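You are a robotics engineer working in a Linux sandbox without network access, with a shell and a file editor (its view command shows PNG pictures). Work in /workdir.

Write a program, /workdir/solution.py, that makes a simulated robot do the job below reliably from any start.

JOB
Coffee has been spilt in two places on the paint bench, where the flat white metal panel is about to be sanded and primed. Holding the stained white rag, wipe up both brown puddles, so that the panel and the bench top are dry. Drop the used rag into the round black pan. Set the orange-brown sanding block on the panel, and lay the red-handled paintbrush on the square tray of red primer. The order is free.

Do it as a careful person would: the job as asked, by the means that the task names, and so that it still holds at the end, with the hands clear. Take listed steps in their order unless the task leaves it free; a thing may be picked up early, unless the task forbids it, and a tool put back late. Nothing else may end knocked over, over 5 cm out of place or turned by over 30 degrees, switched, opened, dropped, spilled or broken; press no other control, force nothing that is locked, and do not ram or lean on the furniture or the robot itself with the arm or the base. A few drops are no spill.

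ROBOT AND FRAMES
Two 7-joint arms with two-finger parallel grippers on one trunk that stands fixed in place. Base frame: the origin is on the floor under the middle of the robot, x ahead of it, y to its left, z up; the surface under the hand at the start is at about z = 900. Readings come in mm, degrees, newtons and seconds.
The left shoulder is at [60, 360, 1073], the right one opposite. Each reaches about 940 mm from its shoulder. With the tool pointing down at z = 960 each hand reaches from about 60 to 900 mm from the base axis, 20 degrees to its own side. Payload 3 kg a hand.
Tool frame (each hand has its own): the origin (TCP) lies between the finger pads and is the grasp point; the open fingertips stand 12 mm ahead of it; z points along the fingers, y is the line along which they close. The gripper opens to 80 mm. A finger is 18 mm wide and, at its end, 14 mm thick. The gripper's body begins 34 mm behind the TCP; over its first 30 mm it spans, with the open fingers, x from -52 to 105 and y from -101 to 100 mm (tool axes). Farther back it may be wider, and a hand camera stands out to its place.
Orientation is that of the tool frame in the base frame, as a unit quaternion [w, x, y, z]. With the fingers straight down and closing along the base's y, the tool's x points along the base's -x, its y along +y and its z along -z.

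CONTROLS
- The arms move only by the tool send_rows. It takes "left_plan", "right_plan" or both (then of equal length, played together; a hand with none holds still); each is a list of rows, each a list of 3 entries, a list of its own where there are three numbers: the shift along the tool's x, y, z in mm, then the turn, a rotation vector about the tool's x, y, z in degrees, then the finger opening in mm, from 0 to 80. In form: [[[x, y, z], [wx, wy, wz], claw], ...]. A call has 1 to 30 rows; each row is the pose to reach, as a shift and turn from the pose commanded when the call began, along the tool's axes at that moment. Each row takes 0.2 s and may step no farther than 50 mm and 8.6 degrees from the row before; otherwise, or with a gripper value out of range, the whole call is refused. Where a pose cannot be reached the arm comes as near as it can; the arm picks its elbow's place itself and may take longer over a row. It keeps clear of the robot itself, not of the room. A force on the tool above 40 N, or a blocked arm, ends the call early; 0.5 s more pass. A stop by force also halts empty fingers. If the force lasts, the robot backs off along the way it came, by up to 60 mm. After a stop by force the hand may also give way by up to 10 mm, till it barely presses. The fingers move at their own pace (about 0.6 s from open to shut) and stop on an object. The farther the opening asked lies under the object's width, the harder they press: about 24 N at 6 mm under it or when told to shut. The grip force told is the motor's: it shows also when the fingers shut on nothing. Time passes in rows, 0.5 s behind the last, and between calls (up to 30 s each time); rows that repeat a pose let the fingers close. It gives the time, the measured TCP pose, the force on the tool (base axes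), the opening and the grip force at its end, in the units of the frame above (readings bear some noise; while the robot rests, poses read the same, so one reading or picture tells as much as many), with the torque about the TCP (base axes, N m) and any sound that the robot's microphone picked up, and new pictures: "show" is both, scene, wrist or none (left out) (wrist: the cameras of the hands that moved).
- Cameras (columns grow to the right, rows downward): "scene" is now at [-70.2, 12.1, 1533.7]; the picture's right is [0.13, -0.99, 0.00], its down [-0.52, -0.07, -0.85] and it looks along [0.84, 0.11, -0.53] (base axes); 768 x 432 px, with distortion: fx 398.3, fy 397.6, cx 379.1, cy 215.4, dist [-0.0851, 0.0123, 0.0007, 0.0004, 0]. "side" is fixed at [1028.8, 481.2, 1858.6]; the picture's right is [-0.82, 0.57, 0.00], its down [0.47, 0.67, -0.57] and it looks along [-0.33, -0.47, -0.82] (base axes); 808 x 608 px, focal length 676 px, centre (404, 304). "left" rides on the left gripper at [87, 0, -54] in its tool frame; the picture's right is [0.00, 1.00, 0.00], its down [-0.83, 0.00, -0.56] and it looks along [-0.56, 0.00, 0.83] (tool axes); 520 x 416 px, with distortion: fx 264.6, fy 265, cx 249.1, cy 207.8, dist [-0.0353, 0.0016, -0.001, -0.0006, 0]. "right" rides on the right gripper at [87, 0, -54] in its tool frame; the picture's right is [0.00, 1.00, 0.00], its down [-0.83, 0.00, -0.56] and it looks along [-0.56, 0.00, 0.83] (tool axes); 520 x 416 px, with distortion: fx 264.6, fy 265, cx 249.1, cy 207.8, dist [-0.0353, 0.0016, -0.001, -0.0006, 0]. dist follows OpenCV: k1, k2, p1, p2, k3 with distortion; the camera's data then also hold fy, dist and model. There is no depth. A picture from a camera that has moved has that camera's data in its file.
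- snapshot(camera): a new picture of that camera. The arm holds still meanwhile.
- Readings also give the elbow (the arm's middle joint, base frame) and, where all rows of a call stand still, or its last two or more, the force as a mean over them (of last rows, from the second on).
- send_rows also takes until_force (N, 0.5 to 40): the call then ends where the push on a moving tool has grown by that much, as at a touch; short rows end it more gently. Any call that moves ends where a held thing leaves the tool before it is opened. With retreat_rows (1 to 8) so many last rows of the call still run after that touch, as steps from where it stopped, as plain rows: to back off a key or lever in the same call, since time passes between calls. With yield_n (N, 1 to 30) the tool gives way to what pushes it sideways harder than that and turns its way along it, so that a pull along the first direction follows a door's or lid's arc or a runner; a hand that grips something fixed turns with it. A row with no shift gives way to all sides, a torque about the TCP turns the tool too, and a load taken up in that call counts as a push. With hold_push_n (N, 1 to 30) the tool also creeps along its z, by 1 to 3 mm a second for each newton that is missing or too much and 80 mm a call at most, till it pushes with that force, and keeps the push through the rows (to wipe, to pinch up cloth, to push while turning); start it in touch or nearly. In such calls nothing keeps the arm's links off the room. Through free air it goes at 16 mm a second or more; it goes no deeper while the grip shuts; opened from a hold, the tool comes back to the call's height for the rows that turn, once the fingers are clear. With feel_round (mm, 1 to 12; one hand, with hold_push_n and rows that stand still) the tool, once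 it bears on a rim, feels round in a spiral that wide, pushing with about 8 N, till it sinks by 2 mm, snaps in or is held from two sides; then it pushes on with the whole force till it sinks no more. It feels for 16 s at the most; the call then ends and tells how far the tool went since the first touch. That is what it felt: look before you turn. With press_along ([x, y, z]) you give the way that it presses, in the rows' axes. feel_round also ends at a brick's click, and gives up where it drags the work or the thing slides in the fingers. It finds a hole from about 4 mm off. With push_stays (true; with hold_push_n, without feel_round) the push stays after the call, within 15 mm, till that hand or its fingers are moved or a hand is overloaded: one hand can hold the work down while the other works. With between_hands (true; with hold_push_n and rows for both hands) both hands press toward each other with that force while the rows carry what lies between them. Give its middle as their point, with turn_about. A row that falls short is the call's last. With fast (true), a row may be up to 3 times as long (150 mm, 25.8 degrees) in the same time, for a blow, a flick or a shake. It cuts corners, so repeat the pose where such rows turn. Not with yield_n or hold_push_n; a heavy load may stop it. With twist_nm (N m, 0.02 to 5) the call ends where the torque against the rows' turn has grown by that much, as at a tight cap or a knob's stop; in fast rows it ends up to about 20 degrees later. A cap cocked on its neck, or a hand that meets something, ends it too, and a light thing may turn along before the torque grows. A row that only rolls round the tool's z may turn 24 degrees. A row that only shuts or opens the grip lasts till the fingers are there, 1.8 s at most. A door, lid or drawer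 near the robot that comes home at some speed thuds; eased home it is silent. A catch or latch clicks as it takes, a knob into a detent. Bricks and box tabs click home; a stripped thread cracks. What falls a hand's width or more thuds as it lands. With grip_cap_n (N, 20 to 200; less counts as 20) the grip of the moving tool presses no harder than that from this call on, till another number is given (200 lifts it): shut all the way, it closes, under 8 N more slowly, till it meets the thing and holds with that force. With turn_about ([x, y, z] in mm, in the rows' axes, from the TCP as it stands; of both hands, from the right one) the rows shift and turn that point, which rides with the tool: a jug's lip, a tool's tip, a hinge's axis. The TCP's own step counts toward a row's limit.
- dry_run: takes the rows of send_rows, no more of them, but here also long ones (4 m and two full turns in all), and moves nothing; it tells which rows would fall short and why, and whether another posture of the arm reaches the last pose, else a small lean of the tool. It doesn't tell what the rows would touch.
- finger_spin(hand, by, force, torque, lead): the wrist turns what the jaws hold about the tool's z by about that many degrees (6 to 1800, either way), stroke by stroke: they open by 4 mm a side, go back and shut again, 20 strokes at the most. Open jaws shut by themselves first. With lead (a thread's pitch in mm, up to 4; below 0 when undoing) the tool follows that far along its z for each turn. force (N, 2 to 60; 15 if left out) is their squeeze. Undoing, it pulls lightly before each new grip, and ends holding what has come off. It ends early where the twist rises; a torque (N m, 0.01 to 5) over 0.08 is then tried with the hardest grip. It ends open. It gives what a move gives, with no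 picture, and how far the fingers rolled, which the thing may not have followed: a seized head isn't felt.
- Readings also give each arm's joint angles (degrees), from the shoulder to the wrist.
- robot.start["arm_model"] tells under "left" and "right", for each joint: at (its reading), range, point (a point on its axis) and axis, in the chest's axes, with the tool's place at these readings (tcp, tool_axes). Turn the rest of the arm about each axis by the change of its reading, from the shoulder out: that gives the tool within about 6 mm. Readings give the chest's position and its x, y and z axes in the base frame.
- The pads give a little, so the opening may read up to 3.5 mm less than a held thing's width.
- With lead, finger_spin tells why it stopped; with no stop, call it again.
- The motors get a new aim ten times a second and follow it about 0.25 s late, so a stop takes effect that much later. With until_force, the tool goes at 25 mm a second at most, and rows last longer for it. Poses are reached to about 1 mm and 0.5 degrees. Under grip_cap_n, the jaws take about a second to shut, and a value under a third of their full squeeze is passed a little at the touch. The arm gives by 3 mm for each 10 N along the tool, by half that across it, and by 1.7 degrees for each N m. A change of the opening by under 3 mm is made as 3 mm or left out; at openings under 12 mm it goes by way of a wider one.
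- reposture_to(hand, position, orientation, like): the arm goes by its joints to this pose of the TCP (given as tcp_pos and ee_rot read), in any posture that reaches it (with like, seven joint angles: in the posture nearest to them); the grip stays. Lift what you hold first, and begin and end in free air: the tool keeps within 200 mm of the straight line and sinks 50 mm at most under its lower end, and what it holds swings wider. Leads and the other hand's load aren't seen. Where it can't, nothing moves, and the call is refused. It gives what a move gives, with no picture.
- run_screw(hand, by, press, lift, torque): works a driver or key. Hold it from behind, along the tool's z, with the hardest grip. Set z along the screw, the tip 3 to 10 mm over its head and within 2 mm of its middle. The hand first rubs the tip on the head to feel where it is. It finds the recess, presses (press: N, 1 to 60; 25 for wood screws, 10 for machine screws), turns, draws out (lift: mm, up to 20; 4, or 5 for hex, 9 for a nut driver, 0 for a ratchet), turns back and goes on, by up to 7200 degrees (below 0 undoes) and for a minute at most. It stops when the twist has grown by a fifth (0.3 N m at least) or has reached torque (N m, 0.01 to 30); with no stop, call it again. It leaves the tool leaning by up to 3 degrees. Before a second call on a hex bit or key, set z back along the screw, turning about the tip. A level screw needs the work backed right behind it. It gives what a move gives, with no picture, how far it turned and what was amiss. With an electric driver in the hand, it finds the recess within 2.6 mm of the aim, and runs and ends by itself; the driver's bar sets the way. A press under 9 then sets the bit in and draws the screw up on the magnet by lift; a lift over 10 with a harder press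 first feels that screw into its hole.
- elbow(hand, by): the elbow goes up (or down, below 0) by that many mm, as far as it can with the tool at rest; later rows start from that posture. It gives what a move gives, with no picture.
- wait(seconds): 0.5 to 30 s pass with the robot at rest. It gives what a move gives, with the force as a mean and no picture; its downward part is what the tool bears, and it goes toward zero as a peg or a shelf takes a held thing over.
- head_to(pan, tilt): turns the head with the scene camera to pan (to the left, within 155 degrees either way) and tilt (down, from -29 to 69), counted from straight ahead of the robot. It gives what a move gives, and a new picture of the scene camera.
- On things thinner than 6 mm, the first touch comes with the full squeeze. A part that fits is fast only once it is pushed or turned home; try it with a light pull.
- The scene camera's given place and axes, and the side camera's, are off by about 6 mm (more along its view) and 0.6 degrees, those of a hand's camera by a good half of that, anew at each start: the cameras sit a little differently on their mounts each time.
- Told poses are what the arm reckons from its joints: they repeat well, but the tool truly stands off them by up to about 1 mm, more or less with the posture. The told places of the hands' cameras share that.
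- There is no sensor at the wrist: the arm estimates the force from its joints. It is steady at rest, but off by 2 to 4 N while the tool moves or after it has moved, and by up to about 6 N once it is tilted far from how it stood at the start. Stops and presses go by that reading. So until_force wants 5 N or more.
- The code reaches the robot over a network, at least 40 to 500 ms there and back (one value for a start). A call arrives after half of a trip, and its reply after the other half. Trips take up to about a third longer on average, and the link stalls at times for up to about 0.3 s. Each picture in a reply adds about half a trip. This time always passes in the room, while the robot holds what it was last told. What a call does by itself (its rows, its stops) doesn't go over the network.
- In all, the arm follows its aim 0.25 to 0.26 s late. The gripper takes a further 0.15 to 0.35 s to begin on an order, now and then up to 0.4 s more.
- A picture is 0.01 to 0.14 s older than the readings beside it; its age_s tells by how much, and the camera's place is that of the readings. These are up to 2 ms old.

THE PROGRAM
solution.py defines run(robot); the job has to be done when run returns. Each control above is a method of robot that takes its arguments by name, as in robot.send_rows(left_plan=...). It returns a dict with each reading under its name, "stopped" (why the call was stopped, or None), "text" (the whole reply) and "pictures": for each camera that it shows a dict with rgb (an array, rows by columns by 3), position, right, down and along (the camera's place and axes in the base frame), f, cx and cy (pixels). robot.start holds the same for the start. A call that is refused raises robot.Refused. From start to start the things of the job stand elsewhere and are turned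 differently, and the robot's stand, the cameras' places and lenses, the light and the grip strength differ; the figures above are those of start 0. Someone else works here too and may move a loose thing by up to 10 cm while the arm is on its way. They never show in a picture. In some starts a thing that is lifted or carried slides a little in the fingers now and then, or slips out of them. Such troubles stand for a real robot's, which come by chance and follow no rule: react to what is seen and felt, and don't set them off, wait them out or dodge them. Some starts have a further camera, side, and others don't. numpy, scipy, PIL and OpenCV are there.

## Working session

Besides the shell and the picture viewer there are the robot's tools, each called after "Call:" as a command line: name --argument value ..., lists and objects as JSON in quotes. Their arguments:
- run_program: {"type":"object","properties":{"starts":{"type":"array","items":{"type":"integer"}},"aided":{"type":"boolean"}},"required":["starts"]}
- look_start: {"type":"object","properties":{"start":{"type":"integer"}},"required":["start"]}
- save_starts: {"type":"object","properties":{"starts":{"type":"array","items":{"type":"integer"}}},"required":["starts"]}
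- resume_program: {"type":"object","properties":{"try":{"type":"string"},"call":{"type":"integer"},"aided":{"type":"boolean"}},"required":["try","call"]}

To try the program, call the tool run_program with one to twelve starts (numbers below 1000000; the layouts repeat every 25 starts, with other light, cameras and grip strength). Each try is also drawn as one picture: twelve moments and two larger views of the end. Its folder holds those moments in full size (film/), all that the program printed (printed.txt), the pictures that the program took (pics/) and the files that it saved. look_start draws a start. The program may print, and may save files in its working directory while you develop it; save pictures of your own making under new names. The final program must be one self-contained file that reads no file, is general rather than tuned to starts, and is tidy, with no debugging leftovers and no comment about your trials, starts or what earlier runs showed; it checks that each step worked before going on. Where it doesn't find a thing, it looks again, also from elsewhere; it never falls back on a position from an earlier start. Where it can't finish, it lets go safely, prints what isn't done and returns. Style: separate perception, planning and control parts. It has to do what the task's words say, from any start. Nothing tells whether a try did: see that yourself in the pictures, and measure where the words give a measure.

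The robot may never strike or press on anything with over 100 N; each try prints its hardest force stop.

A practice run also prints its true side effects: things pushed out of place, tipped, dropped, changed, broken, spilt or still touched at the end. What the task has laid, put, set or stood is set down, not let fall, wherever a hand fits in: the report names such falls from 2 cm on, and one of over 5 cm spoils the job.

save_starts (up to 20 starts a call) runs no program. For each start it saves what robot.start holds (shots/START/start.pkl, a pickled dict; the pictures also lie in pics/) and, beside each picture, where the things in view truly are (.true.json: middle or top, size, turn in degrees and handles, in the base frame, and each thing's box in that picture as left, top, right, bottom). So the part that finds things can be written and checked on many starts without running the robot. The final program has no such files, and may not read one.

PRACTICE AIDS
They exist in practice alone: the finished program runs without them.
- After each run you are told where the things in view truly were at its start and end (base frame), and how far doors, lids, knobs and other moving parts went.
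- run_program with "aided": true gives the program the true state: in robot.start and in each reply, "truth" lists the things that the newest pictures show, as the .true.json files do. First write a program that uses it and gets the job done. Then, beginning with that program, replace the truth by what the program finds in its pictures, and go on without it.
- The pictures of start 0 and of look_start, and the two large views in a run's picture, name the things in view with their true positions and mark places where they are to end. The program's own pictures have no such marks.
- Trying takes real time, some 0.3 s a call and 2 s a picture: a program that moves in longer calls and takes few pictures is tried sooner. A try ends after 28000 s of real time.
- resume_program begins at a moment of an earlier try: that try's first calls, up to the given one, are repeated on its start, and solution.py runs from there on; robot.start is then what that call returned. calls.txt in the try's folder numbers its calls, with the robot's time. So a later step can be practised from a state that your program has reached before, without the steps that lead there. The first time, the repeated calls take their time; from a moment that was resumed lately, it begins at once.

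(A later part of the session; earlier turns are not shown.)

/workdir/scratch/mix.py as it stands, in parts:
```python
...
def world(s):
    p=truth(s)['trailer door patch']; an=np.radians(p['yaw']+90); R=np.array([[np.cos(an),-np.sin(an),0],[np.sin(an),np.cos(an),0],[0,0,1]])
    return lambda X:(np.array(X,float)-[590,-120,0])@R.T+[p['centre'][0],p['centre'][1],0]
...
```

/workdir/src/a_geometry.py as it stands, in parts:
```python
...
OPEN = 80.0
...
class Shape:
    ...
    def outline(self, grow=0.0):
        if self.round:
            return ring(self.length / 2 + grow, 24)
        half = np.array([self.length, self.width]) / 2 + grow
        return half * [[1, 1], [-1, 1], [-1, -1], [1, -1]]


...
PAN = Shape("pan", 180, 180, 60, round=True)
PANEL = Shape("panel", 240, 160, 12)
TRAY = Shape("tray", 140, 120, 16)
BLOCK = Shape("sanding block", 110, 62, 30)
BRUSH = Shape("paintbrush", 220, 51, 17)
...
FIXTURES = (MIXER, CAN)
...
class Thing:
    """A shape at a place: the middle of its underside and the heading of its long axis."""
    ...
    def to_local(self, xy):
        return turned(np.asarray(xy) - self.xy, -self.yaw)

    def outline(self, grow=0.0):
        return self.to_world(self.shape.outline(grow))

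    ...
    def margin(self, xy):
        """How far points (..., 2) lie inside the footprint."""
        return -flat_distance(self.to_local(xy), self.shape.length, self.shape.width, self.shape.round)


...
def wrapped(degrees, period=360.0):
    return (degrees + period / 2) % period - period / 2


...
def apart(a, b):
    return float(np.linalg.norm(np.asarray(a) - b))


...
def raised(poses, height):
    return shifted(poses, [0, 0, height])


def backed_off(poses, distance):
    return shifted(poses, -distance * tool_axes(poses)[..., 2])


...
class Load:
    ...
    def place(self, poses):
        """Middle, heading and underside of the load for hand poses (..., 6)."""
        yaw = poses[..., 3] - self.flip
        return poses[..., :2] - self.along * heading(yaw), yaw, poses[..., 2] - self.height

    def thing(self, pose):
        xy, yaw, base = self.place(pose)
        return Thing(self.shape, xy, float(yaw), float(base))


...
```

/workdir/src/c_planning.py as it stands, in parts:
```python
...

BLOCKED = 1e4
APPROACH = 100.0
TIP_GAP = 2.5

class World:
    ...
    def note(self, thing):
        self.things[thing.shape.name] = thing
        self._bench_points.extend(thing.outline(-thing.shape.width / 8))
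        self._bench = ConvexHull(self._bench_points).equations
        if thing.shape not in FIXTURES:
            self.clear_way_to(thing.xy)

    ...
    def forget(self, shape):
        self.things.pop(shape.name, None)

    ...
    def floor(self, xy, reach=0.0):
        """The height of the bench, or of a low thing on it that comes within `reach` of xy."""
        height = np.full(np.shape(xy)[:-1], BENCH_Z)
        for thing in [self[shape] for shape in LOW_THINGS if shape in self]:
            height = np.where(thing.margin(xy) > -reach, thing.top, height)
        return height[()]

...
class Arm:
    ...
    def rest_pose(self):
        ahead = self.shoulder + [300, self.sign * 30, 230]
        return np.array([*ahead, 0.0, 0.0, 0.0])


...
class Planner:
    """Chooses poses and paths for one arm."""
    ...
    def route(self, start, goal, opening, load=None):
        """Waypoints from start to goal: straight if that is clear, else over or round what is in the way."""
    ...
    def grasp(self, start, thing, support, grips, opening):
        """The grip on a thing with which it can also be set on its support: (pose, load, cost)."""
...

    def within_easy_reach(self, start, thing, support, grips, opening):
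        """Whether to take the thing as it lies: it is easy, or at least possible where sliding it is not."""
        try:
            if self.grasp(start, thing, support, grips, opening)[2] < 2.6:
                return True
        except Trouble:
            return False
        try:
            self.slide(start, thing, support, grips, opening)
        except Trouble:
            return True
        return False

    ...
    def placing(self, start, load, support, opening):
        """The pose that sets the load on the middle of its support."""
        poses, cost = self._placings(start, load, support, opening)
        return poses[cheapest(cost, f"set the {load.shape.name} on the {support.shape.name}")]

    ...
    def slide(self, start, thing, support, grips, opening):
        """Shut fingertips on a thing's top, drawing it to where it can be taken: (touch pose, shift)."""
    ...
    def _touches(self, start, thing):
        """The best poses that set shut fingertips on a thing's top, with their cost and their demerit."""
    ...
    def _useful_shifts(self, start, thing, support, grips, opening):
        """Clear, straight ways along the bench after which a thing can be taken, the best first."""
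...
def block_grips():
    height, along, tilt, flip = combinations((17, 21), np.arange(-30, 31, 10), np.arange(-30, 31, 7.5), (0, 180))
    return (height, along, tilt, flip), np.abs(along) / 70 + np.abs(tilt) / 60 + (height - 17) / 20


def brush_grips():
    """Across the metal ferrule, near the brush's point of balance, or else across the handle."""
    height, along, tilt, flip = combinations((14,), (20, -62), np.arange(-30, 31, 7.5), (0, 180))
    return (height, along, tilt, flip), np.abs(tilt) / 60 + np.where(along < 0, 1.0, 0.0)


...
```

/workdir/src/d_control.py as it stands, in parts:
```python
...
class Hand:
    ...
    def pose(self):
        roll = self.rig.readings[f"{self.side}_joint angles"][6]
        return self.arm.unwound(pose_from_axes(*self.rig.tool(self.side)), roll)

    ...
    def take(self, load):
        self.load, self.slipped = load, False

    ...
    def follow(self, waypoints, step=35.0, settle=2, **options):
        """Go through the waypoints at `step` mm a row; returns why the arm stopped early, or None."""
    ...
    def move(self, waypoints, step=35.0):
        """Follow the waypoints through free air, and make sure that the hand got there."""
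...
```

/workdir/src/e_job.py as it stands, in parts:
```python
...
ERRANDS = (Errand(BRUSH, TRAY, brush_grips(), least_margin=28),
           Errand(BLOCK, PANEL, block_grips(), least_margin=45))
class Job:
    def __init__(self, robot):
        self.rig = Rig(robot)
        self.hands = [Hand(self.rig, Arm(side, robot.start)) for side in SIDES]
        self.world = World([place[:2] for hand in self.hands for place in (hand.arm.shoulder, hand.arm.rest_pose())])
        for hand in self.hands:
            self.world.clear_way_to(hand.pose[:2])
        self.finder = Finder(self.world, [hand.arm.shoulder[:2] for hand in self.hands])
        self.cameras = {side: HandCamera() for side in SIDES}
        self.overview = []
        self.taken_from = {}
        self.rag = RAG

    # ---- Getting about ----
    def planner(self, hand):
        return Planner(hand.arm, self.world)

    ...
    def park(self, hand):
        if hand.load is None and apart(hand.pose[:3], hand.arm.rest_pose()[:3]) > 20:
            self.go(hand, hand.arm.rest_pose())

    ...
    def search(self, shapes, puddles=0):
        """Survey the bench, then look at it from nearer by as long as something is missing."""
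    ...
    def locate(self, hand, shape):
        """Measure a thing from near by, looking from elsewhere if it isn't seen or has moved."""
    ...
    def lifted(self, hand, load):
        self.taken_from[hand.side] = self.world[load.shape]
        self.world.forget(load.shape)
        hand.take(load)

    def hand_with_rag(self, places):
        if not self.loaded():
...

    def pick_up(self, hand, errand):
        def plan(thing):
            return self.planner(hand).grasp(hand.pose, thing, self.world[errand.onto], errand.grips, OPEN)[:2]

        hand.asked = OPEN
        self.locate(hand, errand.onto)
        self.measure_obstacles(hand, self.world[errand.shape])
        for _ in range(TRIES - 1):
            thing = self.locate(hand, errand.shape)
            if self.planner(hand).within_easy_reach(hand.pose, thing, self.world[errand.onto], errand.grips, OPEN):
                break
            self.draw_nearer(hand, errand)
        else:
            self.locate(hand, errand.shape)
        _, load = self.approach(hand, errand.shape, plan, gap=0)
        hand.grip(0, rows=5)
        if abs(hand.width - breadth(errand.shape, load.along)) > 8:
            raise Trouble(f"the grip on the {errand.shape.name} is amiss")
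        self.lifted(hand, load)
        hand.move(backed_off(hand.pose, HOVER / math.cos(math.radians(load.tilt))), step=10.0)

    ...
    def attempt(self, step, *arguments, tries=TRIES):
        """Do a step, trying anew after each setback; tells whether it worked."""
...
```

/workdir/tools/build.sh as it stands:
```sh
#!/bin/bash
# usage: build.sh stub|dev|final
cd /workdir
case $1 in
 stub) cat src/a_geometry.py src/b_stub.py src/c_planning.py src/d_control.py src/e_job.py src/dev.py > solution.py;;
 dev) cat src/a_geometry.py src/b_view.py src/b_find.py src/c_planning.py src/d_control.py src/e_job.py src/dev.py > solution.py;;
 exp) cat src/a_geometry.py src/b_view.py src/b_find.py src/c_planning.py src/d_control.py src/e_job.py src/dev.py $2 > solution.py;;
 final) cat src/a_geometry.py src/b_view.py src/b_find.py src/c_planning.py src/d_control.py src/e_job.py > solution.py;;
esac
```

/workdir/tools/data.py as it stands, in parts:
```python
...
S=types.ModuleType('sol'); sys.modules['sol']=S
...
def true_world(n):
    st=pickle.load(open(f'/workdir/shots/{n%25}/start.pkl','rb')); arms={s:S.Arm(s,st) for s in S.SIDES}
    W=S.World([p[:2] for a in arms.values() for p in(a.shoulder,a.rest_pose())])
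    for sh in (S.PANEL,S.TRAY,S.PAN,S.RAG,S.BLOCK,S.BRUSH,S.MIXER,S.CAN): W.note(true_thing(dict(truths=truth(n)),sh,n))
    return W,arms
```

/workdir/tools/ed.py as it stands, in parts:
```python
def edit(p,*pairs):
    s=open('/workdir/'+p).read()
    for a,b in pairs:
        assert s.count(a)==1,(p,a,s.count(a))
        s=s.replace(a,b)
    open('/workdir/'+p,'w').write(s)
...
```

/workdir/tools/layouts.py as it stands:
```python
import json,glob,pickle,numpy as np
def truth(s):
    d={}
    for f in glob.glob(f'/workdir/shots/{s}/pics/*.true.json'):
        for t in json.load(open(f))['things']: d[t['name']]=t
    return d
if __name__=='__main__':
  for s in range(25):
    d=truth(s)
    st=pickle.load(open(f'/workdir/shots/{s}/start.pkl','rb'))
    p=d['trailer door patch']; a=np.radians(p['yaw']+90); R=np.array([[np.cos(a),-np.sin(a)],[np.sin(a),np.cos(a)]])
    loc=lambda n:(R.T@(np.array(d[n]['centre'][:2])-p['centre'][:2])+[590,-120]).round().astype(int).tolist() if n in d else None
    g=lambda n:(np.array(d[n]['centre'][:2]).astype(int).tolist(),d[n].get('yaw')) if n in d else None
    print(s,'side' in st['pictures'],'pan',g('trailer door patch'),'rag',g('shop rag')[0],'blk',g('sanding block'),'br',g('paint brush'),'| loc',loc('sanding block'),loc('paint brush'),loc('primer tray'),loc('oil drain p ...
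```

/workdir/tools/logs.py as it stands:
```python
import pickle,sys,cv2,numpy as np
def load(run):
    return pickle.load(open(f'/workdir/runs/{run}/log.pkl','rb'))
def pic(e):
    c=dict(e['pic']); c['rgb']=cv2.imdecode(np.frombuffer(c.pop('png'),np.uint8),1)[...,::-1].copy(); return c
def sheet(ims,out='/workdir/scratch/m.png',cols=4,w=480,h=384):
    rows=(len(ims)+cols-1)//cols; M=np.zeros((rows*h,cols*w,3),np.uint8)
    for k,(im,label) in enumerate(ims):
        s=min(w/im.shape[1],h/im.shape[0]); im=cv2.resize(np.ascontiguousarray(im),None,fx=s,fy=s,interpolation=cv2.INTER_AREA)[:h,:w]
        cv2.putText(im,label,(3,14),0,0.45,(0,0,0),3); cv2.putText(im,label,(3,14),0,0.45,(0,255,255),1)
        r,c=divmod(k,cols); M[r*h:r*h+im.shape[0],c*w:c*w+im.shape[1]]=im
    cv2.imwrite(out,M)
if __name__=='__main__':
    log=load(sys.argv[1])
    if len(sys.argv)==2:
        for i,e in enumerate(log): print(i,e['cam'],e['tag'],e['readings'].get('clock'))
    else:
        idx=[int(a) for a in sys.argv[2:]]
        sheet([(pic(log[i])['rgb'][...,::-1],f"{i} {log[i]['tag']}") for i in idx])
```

View /workdir/scratch/m.png

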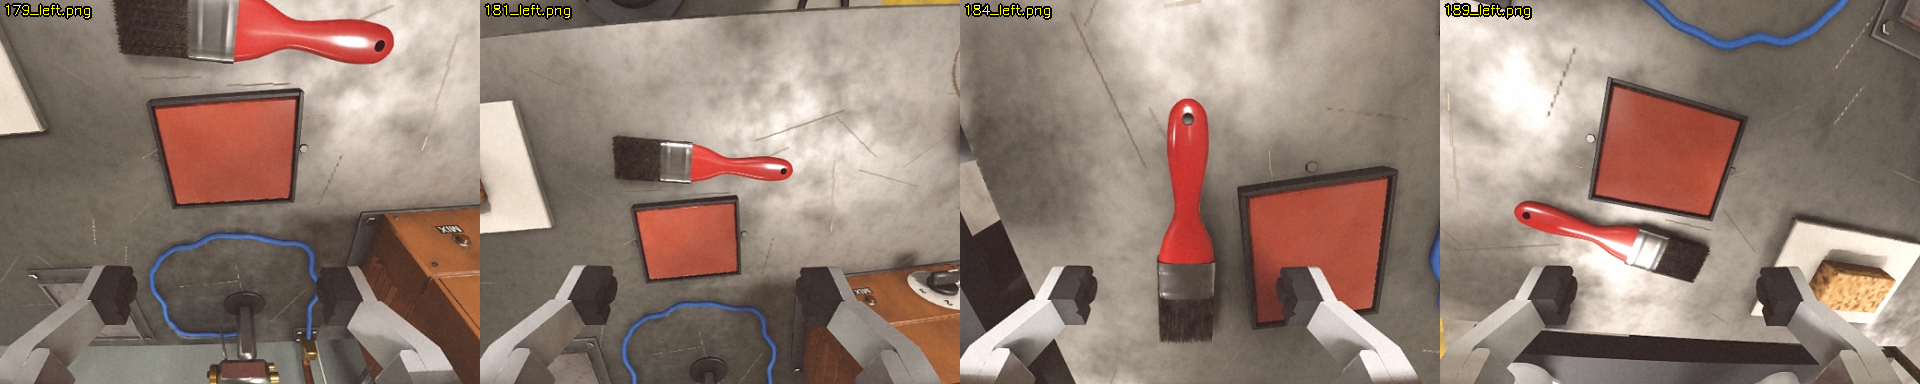

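```bash
cd /workdir; export OMP_NUM_THREADS=1; cp -r src scratch/src_v6; PYTHONPATH=tools python3 - <<'EOF'
from ed import edit
edit('src/c_planning.py',
('''    def within_easy_reach(self, start, thing, support, grips, opening):
        """Whether to take the thing as it lies: it is easy, or at least possible where sliding it is not."""
        try:
            if self.grasp(start, thing, support, grips, opening)[2] < 2.6:
''','''    def takes_directly(self, start, thing, support, grips, opening, limit):
        """Whether to take the thing as it lies: it costs less than `limit`, or is possible where sliding is not."""
        try:
            if self.grasp(start, thing, support, grips, opening)[2] < limit:
'''),
('''BLOCKED = 1e4
''','''BLOCKED = 1e4
EASY_GRIP = 2.6
'''))
edit('src/e_job.py',
('''        self.taken_from = {}
''','''        self.taken_from = {}
        self.tried = []
'''),
('''        self.world.forget(load.shape)
        hand.take(load)
''','''        self.world.forget(load.shape)
        self.tried.clear()
        hand.take(load)
'''),
('''    def pick_up(self, hand, errand):
''','''    def choose_way(self, hand, errand, thing):
        """Either "grip" or "slide"; the way that has been tried in vain at this place yields to the other."""
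        tried = [way for way, xy in self.tried if apart(xy, thing.xy) < 20]
        lead = tried.count("grip") - tried.count("slide")
        limit = 0.0 if lead > 0 else BLOCKED if lead < 0 else EASY_GRIP
        direct = self.planner(hand).takes_directly(hand.pose, thing, self.world[errand.onto], errand.grips, OPEN, limit)
        way = "grip" if direct else "slide"
        self.tried.append((way, thing.xy))
        return way

    def pick_up(self, hand, errand):
'''),
('''            thing = self.locate(hand, errand.shape)
            if self.planner(hand).within_easy_reach(hand.pose, thing, self.world[errand.onto], errand.grips, OPEN):
                break
''','''            if self.choose_way(hand, errand, self.locate(hand, errand.shape)) == "grip":
                break
'''))
EOF
cat > src/exp12.py <<'EOF'


def meddle(job):
    def work():
        for hand in job.hands:
            hand.asked = OPEN
            hand.follow(backed_off(hand.pose, 60 * (hand.pose[2] < 1100)))
            hand.move(hand.arm.rest_pose())
        job.search([PANEL, TRAY, PAN, BLOCK, BRUSH, *FIXTURES])
        ok = job.attempt(job.put, ERRANDS[0])
        print(job.tried)
        job.park(job.hands[0])
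        return ok
    job.work = work
EOF
tools/build.sh exp src/exp12.py; sed -n 120,150p runs/039_start250/calls.txt | tr '\n' ';'
```

```text
120 315.2 s send_rows;121 315.3 s snapshot;122 322.4 s send_rows;123 322.5 s snapshot;124 324.1 s send_rows;125 328.0 s send_rows;126 328.1 s snapshot;127 330.3 s send_rows;128 332.0 s send_rows;129 338.4 s send_rows;130 338.5 s snapshot;131 338.7 s snapshot;132 341.4 s send_rows;133 343.3 s send_rows;134 345.3 s send_rows;135 352.2 s send_rows;136 353.7 s send_rows;137 358.3 s send_rows;138 358.4 s snapshot;139 361.4 s send_rows;140 361.5 s snapshot;141 364.4 s send_rows;142 364.6 s snapshot;143 367.6 s send_rows;144 367.7 s snapshot;145 373.3 s send_rows;146 378.7 s send_rows;147 378.9 s snapshot;148 383.4 s send_rows;149 383.5 s snapshot;150 391.0 s send_rows;
```

Call:
resume_program --try "039_start250" --call 146

```text
start 250: the program ran to its end; ended at 493 s after 54 calls; force stops 0; side effects: none; picture: runs/040_start250/film.png
truly, at the start (base frame, mm): shop rag middle [970.0, -251.0, 901.0], its own corners [[867.0, -180.0, 901.0], [900.0, -353.0, 901.0], [1070.0, -319.0, 903.0], [1042.0, -151.0, 901.0]], 100% lying open; oil drain pan middle [770.0, -310.0, 930.0], turned 90.0 degrees; sanding block middle [617.0, 437.0, 915.0], turned -93.0 degrees; trailer door patch middle [590.0, -120.0, 906.0], turned -90.0 degrees; paint brush middle [496.0, 283.0, 908.0], turned -92.0 degrees; primer tray middle [710.0, 180.0, 908.0], turned 90.0 degrees; paint mixer lid middle [908.0, 480.0, 1157.0], turned to -0.0 degrees (shut 0.0, open 100.0); paint mixer timer dial middle [787.0, 530.0, 955.0], turned to 0.0 degrees (shut 0.0, open 180.0); sealed enamel can middle [590.0, 600.0,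 950.0], turned -90.0 degrees; spray gun middle [990.0, 181.0, 999.0], turned -90.0 degrees
truly, at the end (base frame, mm): shop rag middle [773.0, -324.0, 919.0], its own corners [[692.0, -340.0, 905.0], [761.0, -349.0, 906.0], [798.0, -312.0, 905.0], [782.0, -279.0, 905.0]], 31% lying open; oil drain pan middle [770.0, -310.0, 930.0], turned 90.0 degrees; sanding block middle [591.0, -120.0, 927.0], turned -90.0 degrees; trailer door patch middle [590.0, -120.0, 906.0], turned -90.0 degrees; paint brush middle [708.0, 185.0, 922.0], turned -90.0 degrees; primer tray middle [710.0, 180.0, 908.0], turned 90.0 degrees
truly, parts that move: paint mixer lid turns from 0 (shut) to 100 (open) degrees: -0 at the start, -0 to -0 on the way, -0 at the end; paint mixer timer dial turns from 0 (shut) to 180 (open) degrees: 0 at the start, 0 to 0 on the way, 0 at the end; spray gun trigger turns from 0 (shut) to 22 (open) degrees: -0 at the start, -0 to -0 on the way, -0 at the end; paint bench disc drawer slides from 0 (shut) to 359 (open) mm: 0 at the start, 0 to 0 on the way, 0 at the end; paint bench buckle drawer slides from 0 (shut) to 359 (open) mm: 0 at the start, 0 to 0 on the way, 0 at the end
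Setback: no way to take the paintbrush
[]
UNDONE True 493.0
```

View /workdir/runs/040_start250/film.png

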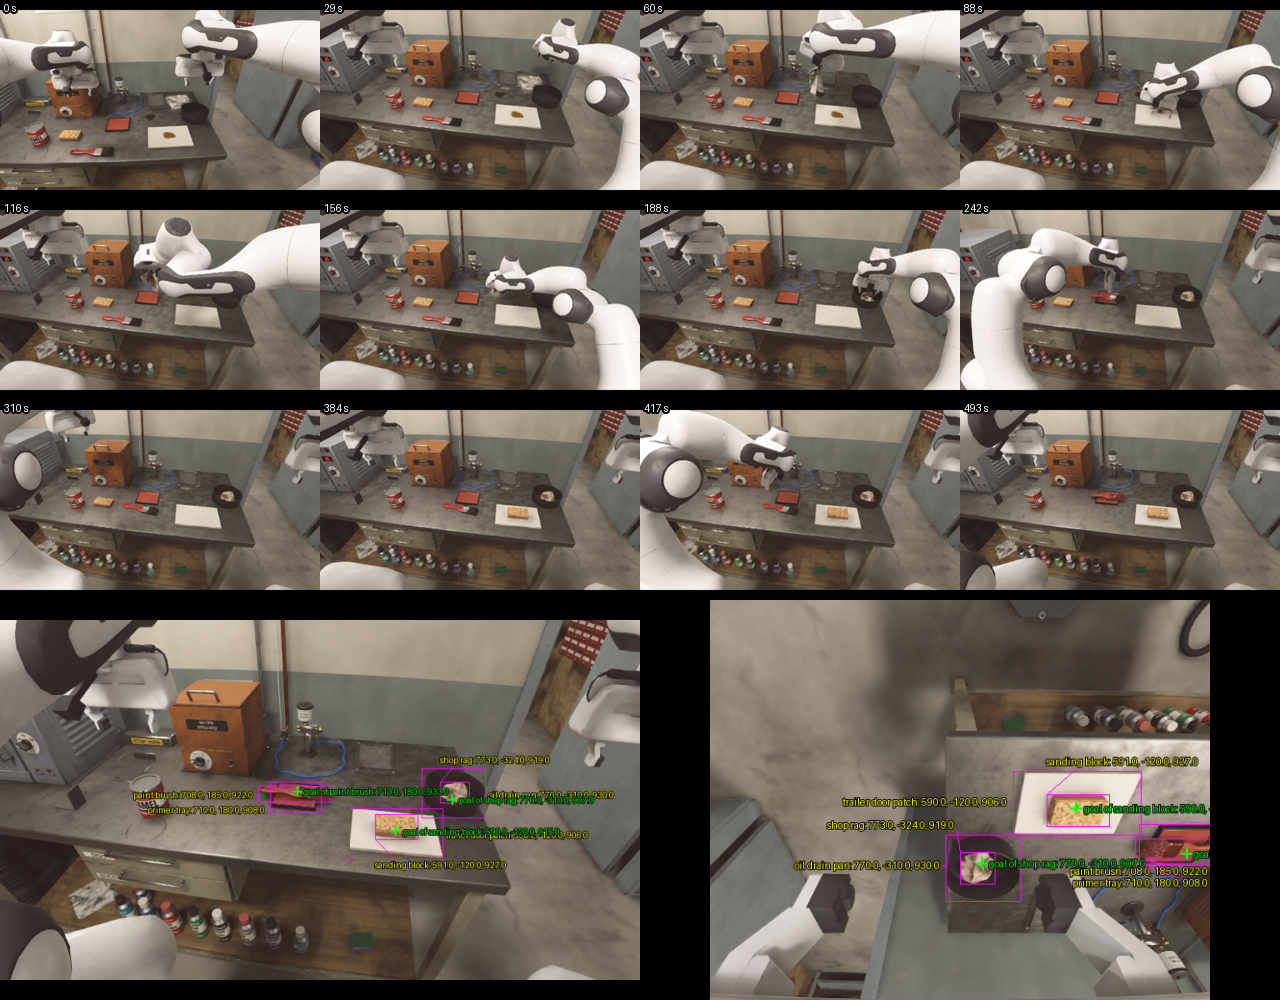

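```bash
cd /workdir; tools/build.sh final; cp solution.py scratch/final_v7.py; python3 tools/lint.py; cat scratch/mc1.py
```

```text
unused __getitem__ 888
unused __contains__ 893
2031 lines
"""Block (or brush) moved at random: can the planner still get it?"""
import sys; sys.path.insert(0,'/workdir/tools')
from data import *
from dataclasses import replace
import time
which=sys.argv[1]; N=int(sys.argv[2]); part=int(sys.argv[3])
shape,onto,g={'block':(S.BLOCK,S.PANEL,S.block_grips()),'brush':(S.BRUSH,S.TRAY,S.brush_grips())}[which]
bare=S.Shape('m',248,248,260)
out=[]
for n in range(part,25,2):
    rng=np.random.default_rng(n)
    W,arms=true_world(n); W.note(S.Thing(S.HEAP,W[S.PAN].xy))
    a=arms['left']; P=S.Planner(a,W); start=a.rest_pose()
    if which=='block':
        br=W[S.BRUSH]
        try:
            pose,load,_=P.grasp(start,br,W[S.TRAY],S.brush_grips(),80); goal=P.placing(pose,load,W[S.TRAY],80); W.note(load.thing(goal))
        except S.Trouble: W.note(S.Thing(S.BRUSH,W[S.TRAY].xy,W[S.TRAY].yaw,916.))
    b=W[shape]; loc,yaw=frame(n); k=0
    while k<N:
        t=replace(b,xy=b.xy+rng.uniform(50,100)*S.heading(rng.uniform(0,360)))
        rim=S.rim_of(t.outline(),10)[0]
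        others=[replace(o,shape=bare) if o.shape is S.MIXER else o for o in W.things.values() if o.shape is not shape]
        if max(o.margin(rim).max() for o in others)>-4: continue
        k+=1
        import copy
        W2=copy.deepcopy(W); W2.things={k_:v for k_,v in W.things.items()}; W2.note(t); P=S.Planner(a,W2)
        t0=time.time()
        if P.within_easy_reach(start,t,W[onto],g,80): r='take'
        else:
            try: P.slide(start,t,W[onto],g,80); r='slide'
            except S.Trouble: r='FAIL'
        near=min(a.span(p) for p in rim)
        out.append(r)
        if r=='FAIL': print(n,t.xy.round(),round(t.yaw),'span',round(a.span(t.xy)),'nearest rim',round(near),'mixer gap',round(-others[[o.shape for o in others].index(bare)].margin(rim).max()),'can gap',round(-W[S.CAN].margin(rim).max()),'touches',len(P._touches(start,t)[0]),'shifts',len(P._useful_shifts(start,t,W[onto],g,80)),flush=True)
print({r:out.count(r) for r in set(out)})
```

```bash
cd /workdir; export OMP_NUM_THREADS=1; cat > scratch/mc3.py <<'EOF'
"""Block or brush slips somewhere on its route: can the planner still get it, robustly?"""
import sys,copy; sys.path.insert(0,'/workdir/tools')
from data import *
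from dataclasses import replace
which=sys.argv[1]; N=int(sys.argv[2])
shape,onto,g,least={'block':(S.BLOCK,S.PANEL,S.block_grips(),45),'brush':(S.BRUSH,S.TRAY,S.brush_grips(),28)}[which]
out=[]
for n in range(25):
    rng=np.random.default_rng(n)
    W,arms=true_world(n); W.note(S.Thing(S.HEAP,W[S.PAN].xy))
    a=arms['left']; P=S.Planner(a,W); start=a.rest_pose()
    if which=='block':
        try:
            pose,load,_=P.grasp(start,W[S.BRUSH],W[S.TRAY],S.brush_grips(),80); goal=P.placing(pose,load,W[S.TRAY],80); W.note(load.thing(goal))
        except S.Trouble: W.note(S.Thing(S.BRUSH,W[S.TRAY].xy,W[S.TRAY].yaw,916.))
    b=W[shape]
    try:
        if not P.takes_directly(start,b,W[onto],g,80,S.EASY_GRIP):
            b=replace(b,xy=b.xy+P.slide(start,b,W[onto],g,80)[1]); W.note(b)
        pose,load,_=P.grasp(start,b,W[onto],g,80); W.forget(shape)
        up=S.backed_off(pose,30); goal=S.raised(P.placing(up,load,W[onto],80),30); route=[up]+list(P.route(up,goal,0,load))
    except S.Trouble as e: print(n,'setup',e); continue
    path=np.vstack([np.linspace(p,q,2+int(S.apart(p[:3],q[:3])/5+abs(p[3]-q[3])/2)) for p,q in zip(route,route[1:])])
    for k in range(N):
        xy,yaw,_=load.place(path[rng.integers(len(path))]); xy=xy+rng.normal(0,10,2)
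        t=S.Thing(shape,xy,float(yaw+rng.normal(0,8)),float(W.floor(xy)))
        W2=copy.deepcopy(W); W2.things=dict(W.things); W2.note(t); P2=S.Planner(a,W2)
        try: c=P2.grasp(start,t,W[onto],g,80)[2]; r='take'
        except S.Trouble:
            try: P2.slide(start,t,W[onto],g,80); r='slide'
            except S.Trouble: r='FAIL' if W[onto].margin(xy)<least else 'on'
        out.append(r)
        if r in('FAIL','on'): print(r,n,t.xy.round(),round(t.yaw),t.base,'local',W[S.TRAY].to_local(t.xy).round(),round(S.wrapped(t.yaw-W[S.TRAY].yaw)),'touches',len(P2._touches(start,t)[0]),'shifts',len(P2._useful_shifts(start,t,W[onto],g,80)),flush=True)
print(which,{r:out.count(r) for r in set(out)})
EOF
(timeout 560 python3 scratch/mc3.py brush 14 > scratch/mc3_brush.txt 2>&1 &) ; timeout 560 python3 scratch/mc3.py block 14 > scratch/mc3_block.txt 2>&1; sleep 15; cat scratch/mc3_brush.txt scratch/mc3_block.txt
```

```text
FAIL 19 [759. 162.] -127 900.0 local [-29.  88.] -172 touches 824 shifts 0
FAIL 21 [875. 368.] -152 900.0 local [ 99. 102.] 163 touches 494 shifts 0
brush {'slide': 26, 'FAIL': 2, 'take': 322}
block {'take': 344, 'slide': 6}
```

```bash
cd /workdir; export OMP_NUM_THREADS=1; cat > scratch/t19.py <<'EOF'
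import sys,copy; sys.path.insert(0,'/workdir/tools')
from data import *
from dataclasses import replace
np.set_printoptions(suppress=True,precision=0,linewidth=200)
ims=[]
for n,xy,yaw in((19,(759,162),-127),(21,(875,368),-152)):
    W,arms=true_world(n); W.note(S.Thing(S.HEAP,W[S.PAN].xy)); a=arms['left']; P=S.Planner(a,W); start=a.rest_pose()
    t=S.Thing(S.BRUSH,np.array(xy,float),yaw); W.note(t)
    im=np.full((600,600,3),255,np.uint8)
    for o in W.things.values():
        p=(o.outline()-t.xy)[:,::-1]*-0.8+300; cv2.polylines(im,[p.astype(np.int32)],True,(0,0,0)); cv2.putText(im,o.shape.name,tuple(p.mean(0).astype(int)),0,0.4,(0,0,255))
    ims.append(im)
    print(n,{o.shape.name:o.xy for o in W.things.values()})
    W.note(S.Thing(S.BLOCK,W[S.PANEL].xy,W[S.PANEL].yaw,912.))
    try: print('after block: grasp',P.grasp(start,t,W[S.TRAY],S.brush_grips(),80)[2])
    except S.Trouble as e: print(e)
    try: print('after block: slide',P.slide(start,t,W[S.TRAY],S.brush_grips(),80)[1])
    except S.Trouble as e: print(e)
cv2.imwrite('scratch/m.png',np.hstack(ims))
EOF
python3 scratch/t19.py
```

```text
19 {'panel': array([544.,  -7.]), 'tray': array([841., 120.]), 'pan': array([ 537., -269.]), 'rag': array([ 537., -269.]), 'sanding block': array([810., 333.]), 'paintbrush': array([759., 162.]), 'paint mixer': array([1193.,  192.]), 'paint can': array([1053.,  502.])}
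no way to take the paintbrush
after block: slide [-17.  52.]
21 {'panel': array([580.,  99.]), 'tray': array([877., 226.]), 'pan': array([ 573., -163.]), 'rag': array([ 573., -163.]), 'sanding block': array([925., 489.]), 'paintbrush': array([875., 368.]), 'paint mixer': array([1229.,  298.]), 'paint can': array([1089.,  608.])}
after block: grasp 3.246524158267073
after block: slide [-55.   0.]
```

View /workdir/scratch/m.png

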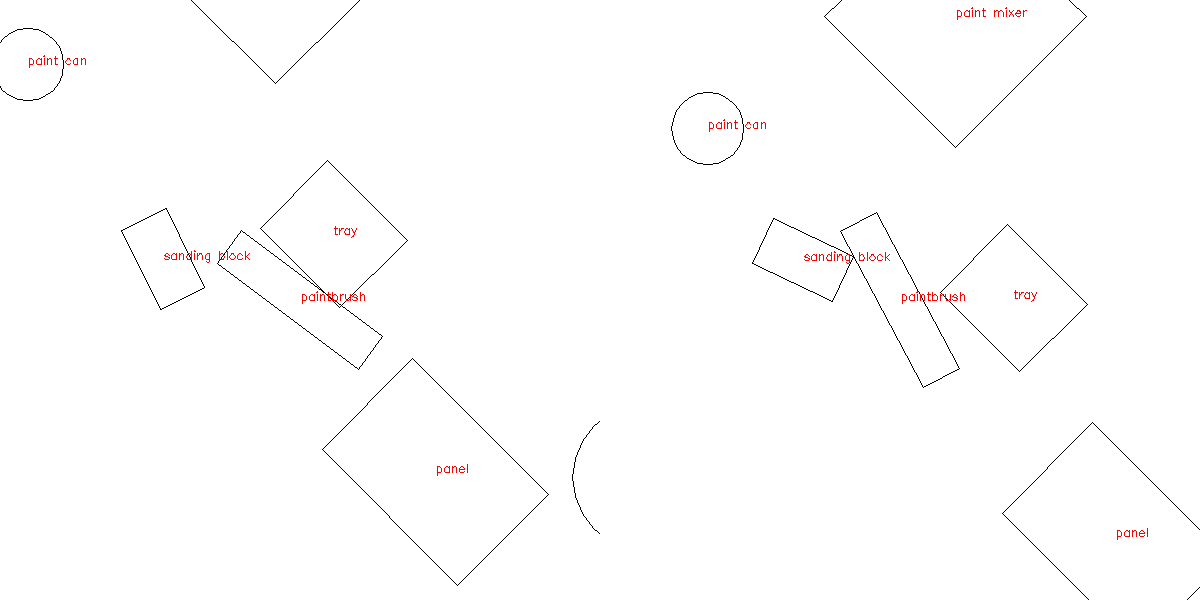

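```bash
cd /workdir; cmp solution.py scratch/final_v7.py && echo final_v7
```

```text
final_v7
```

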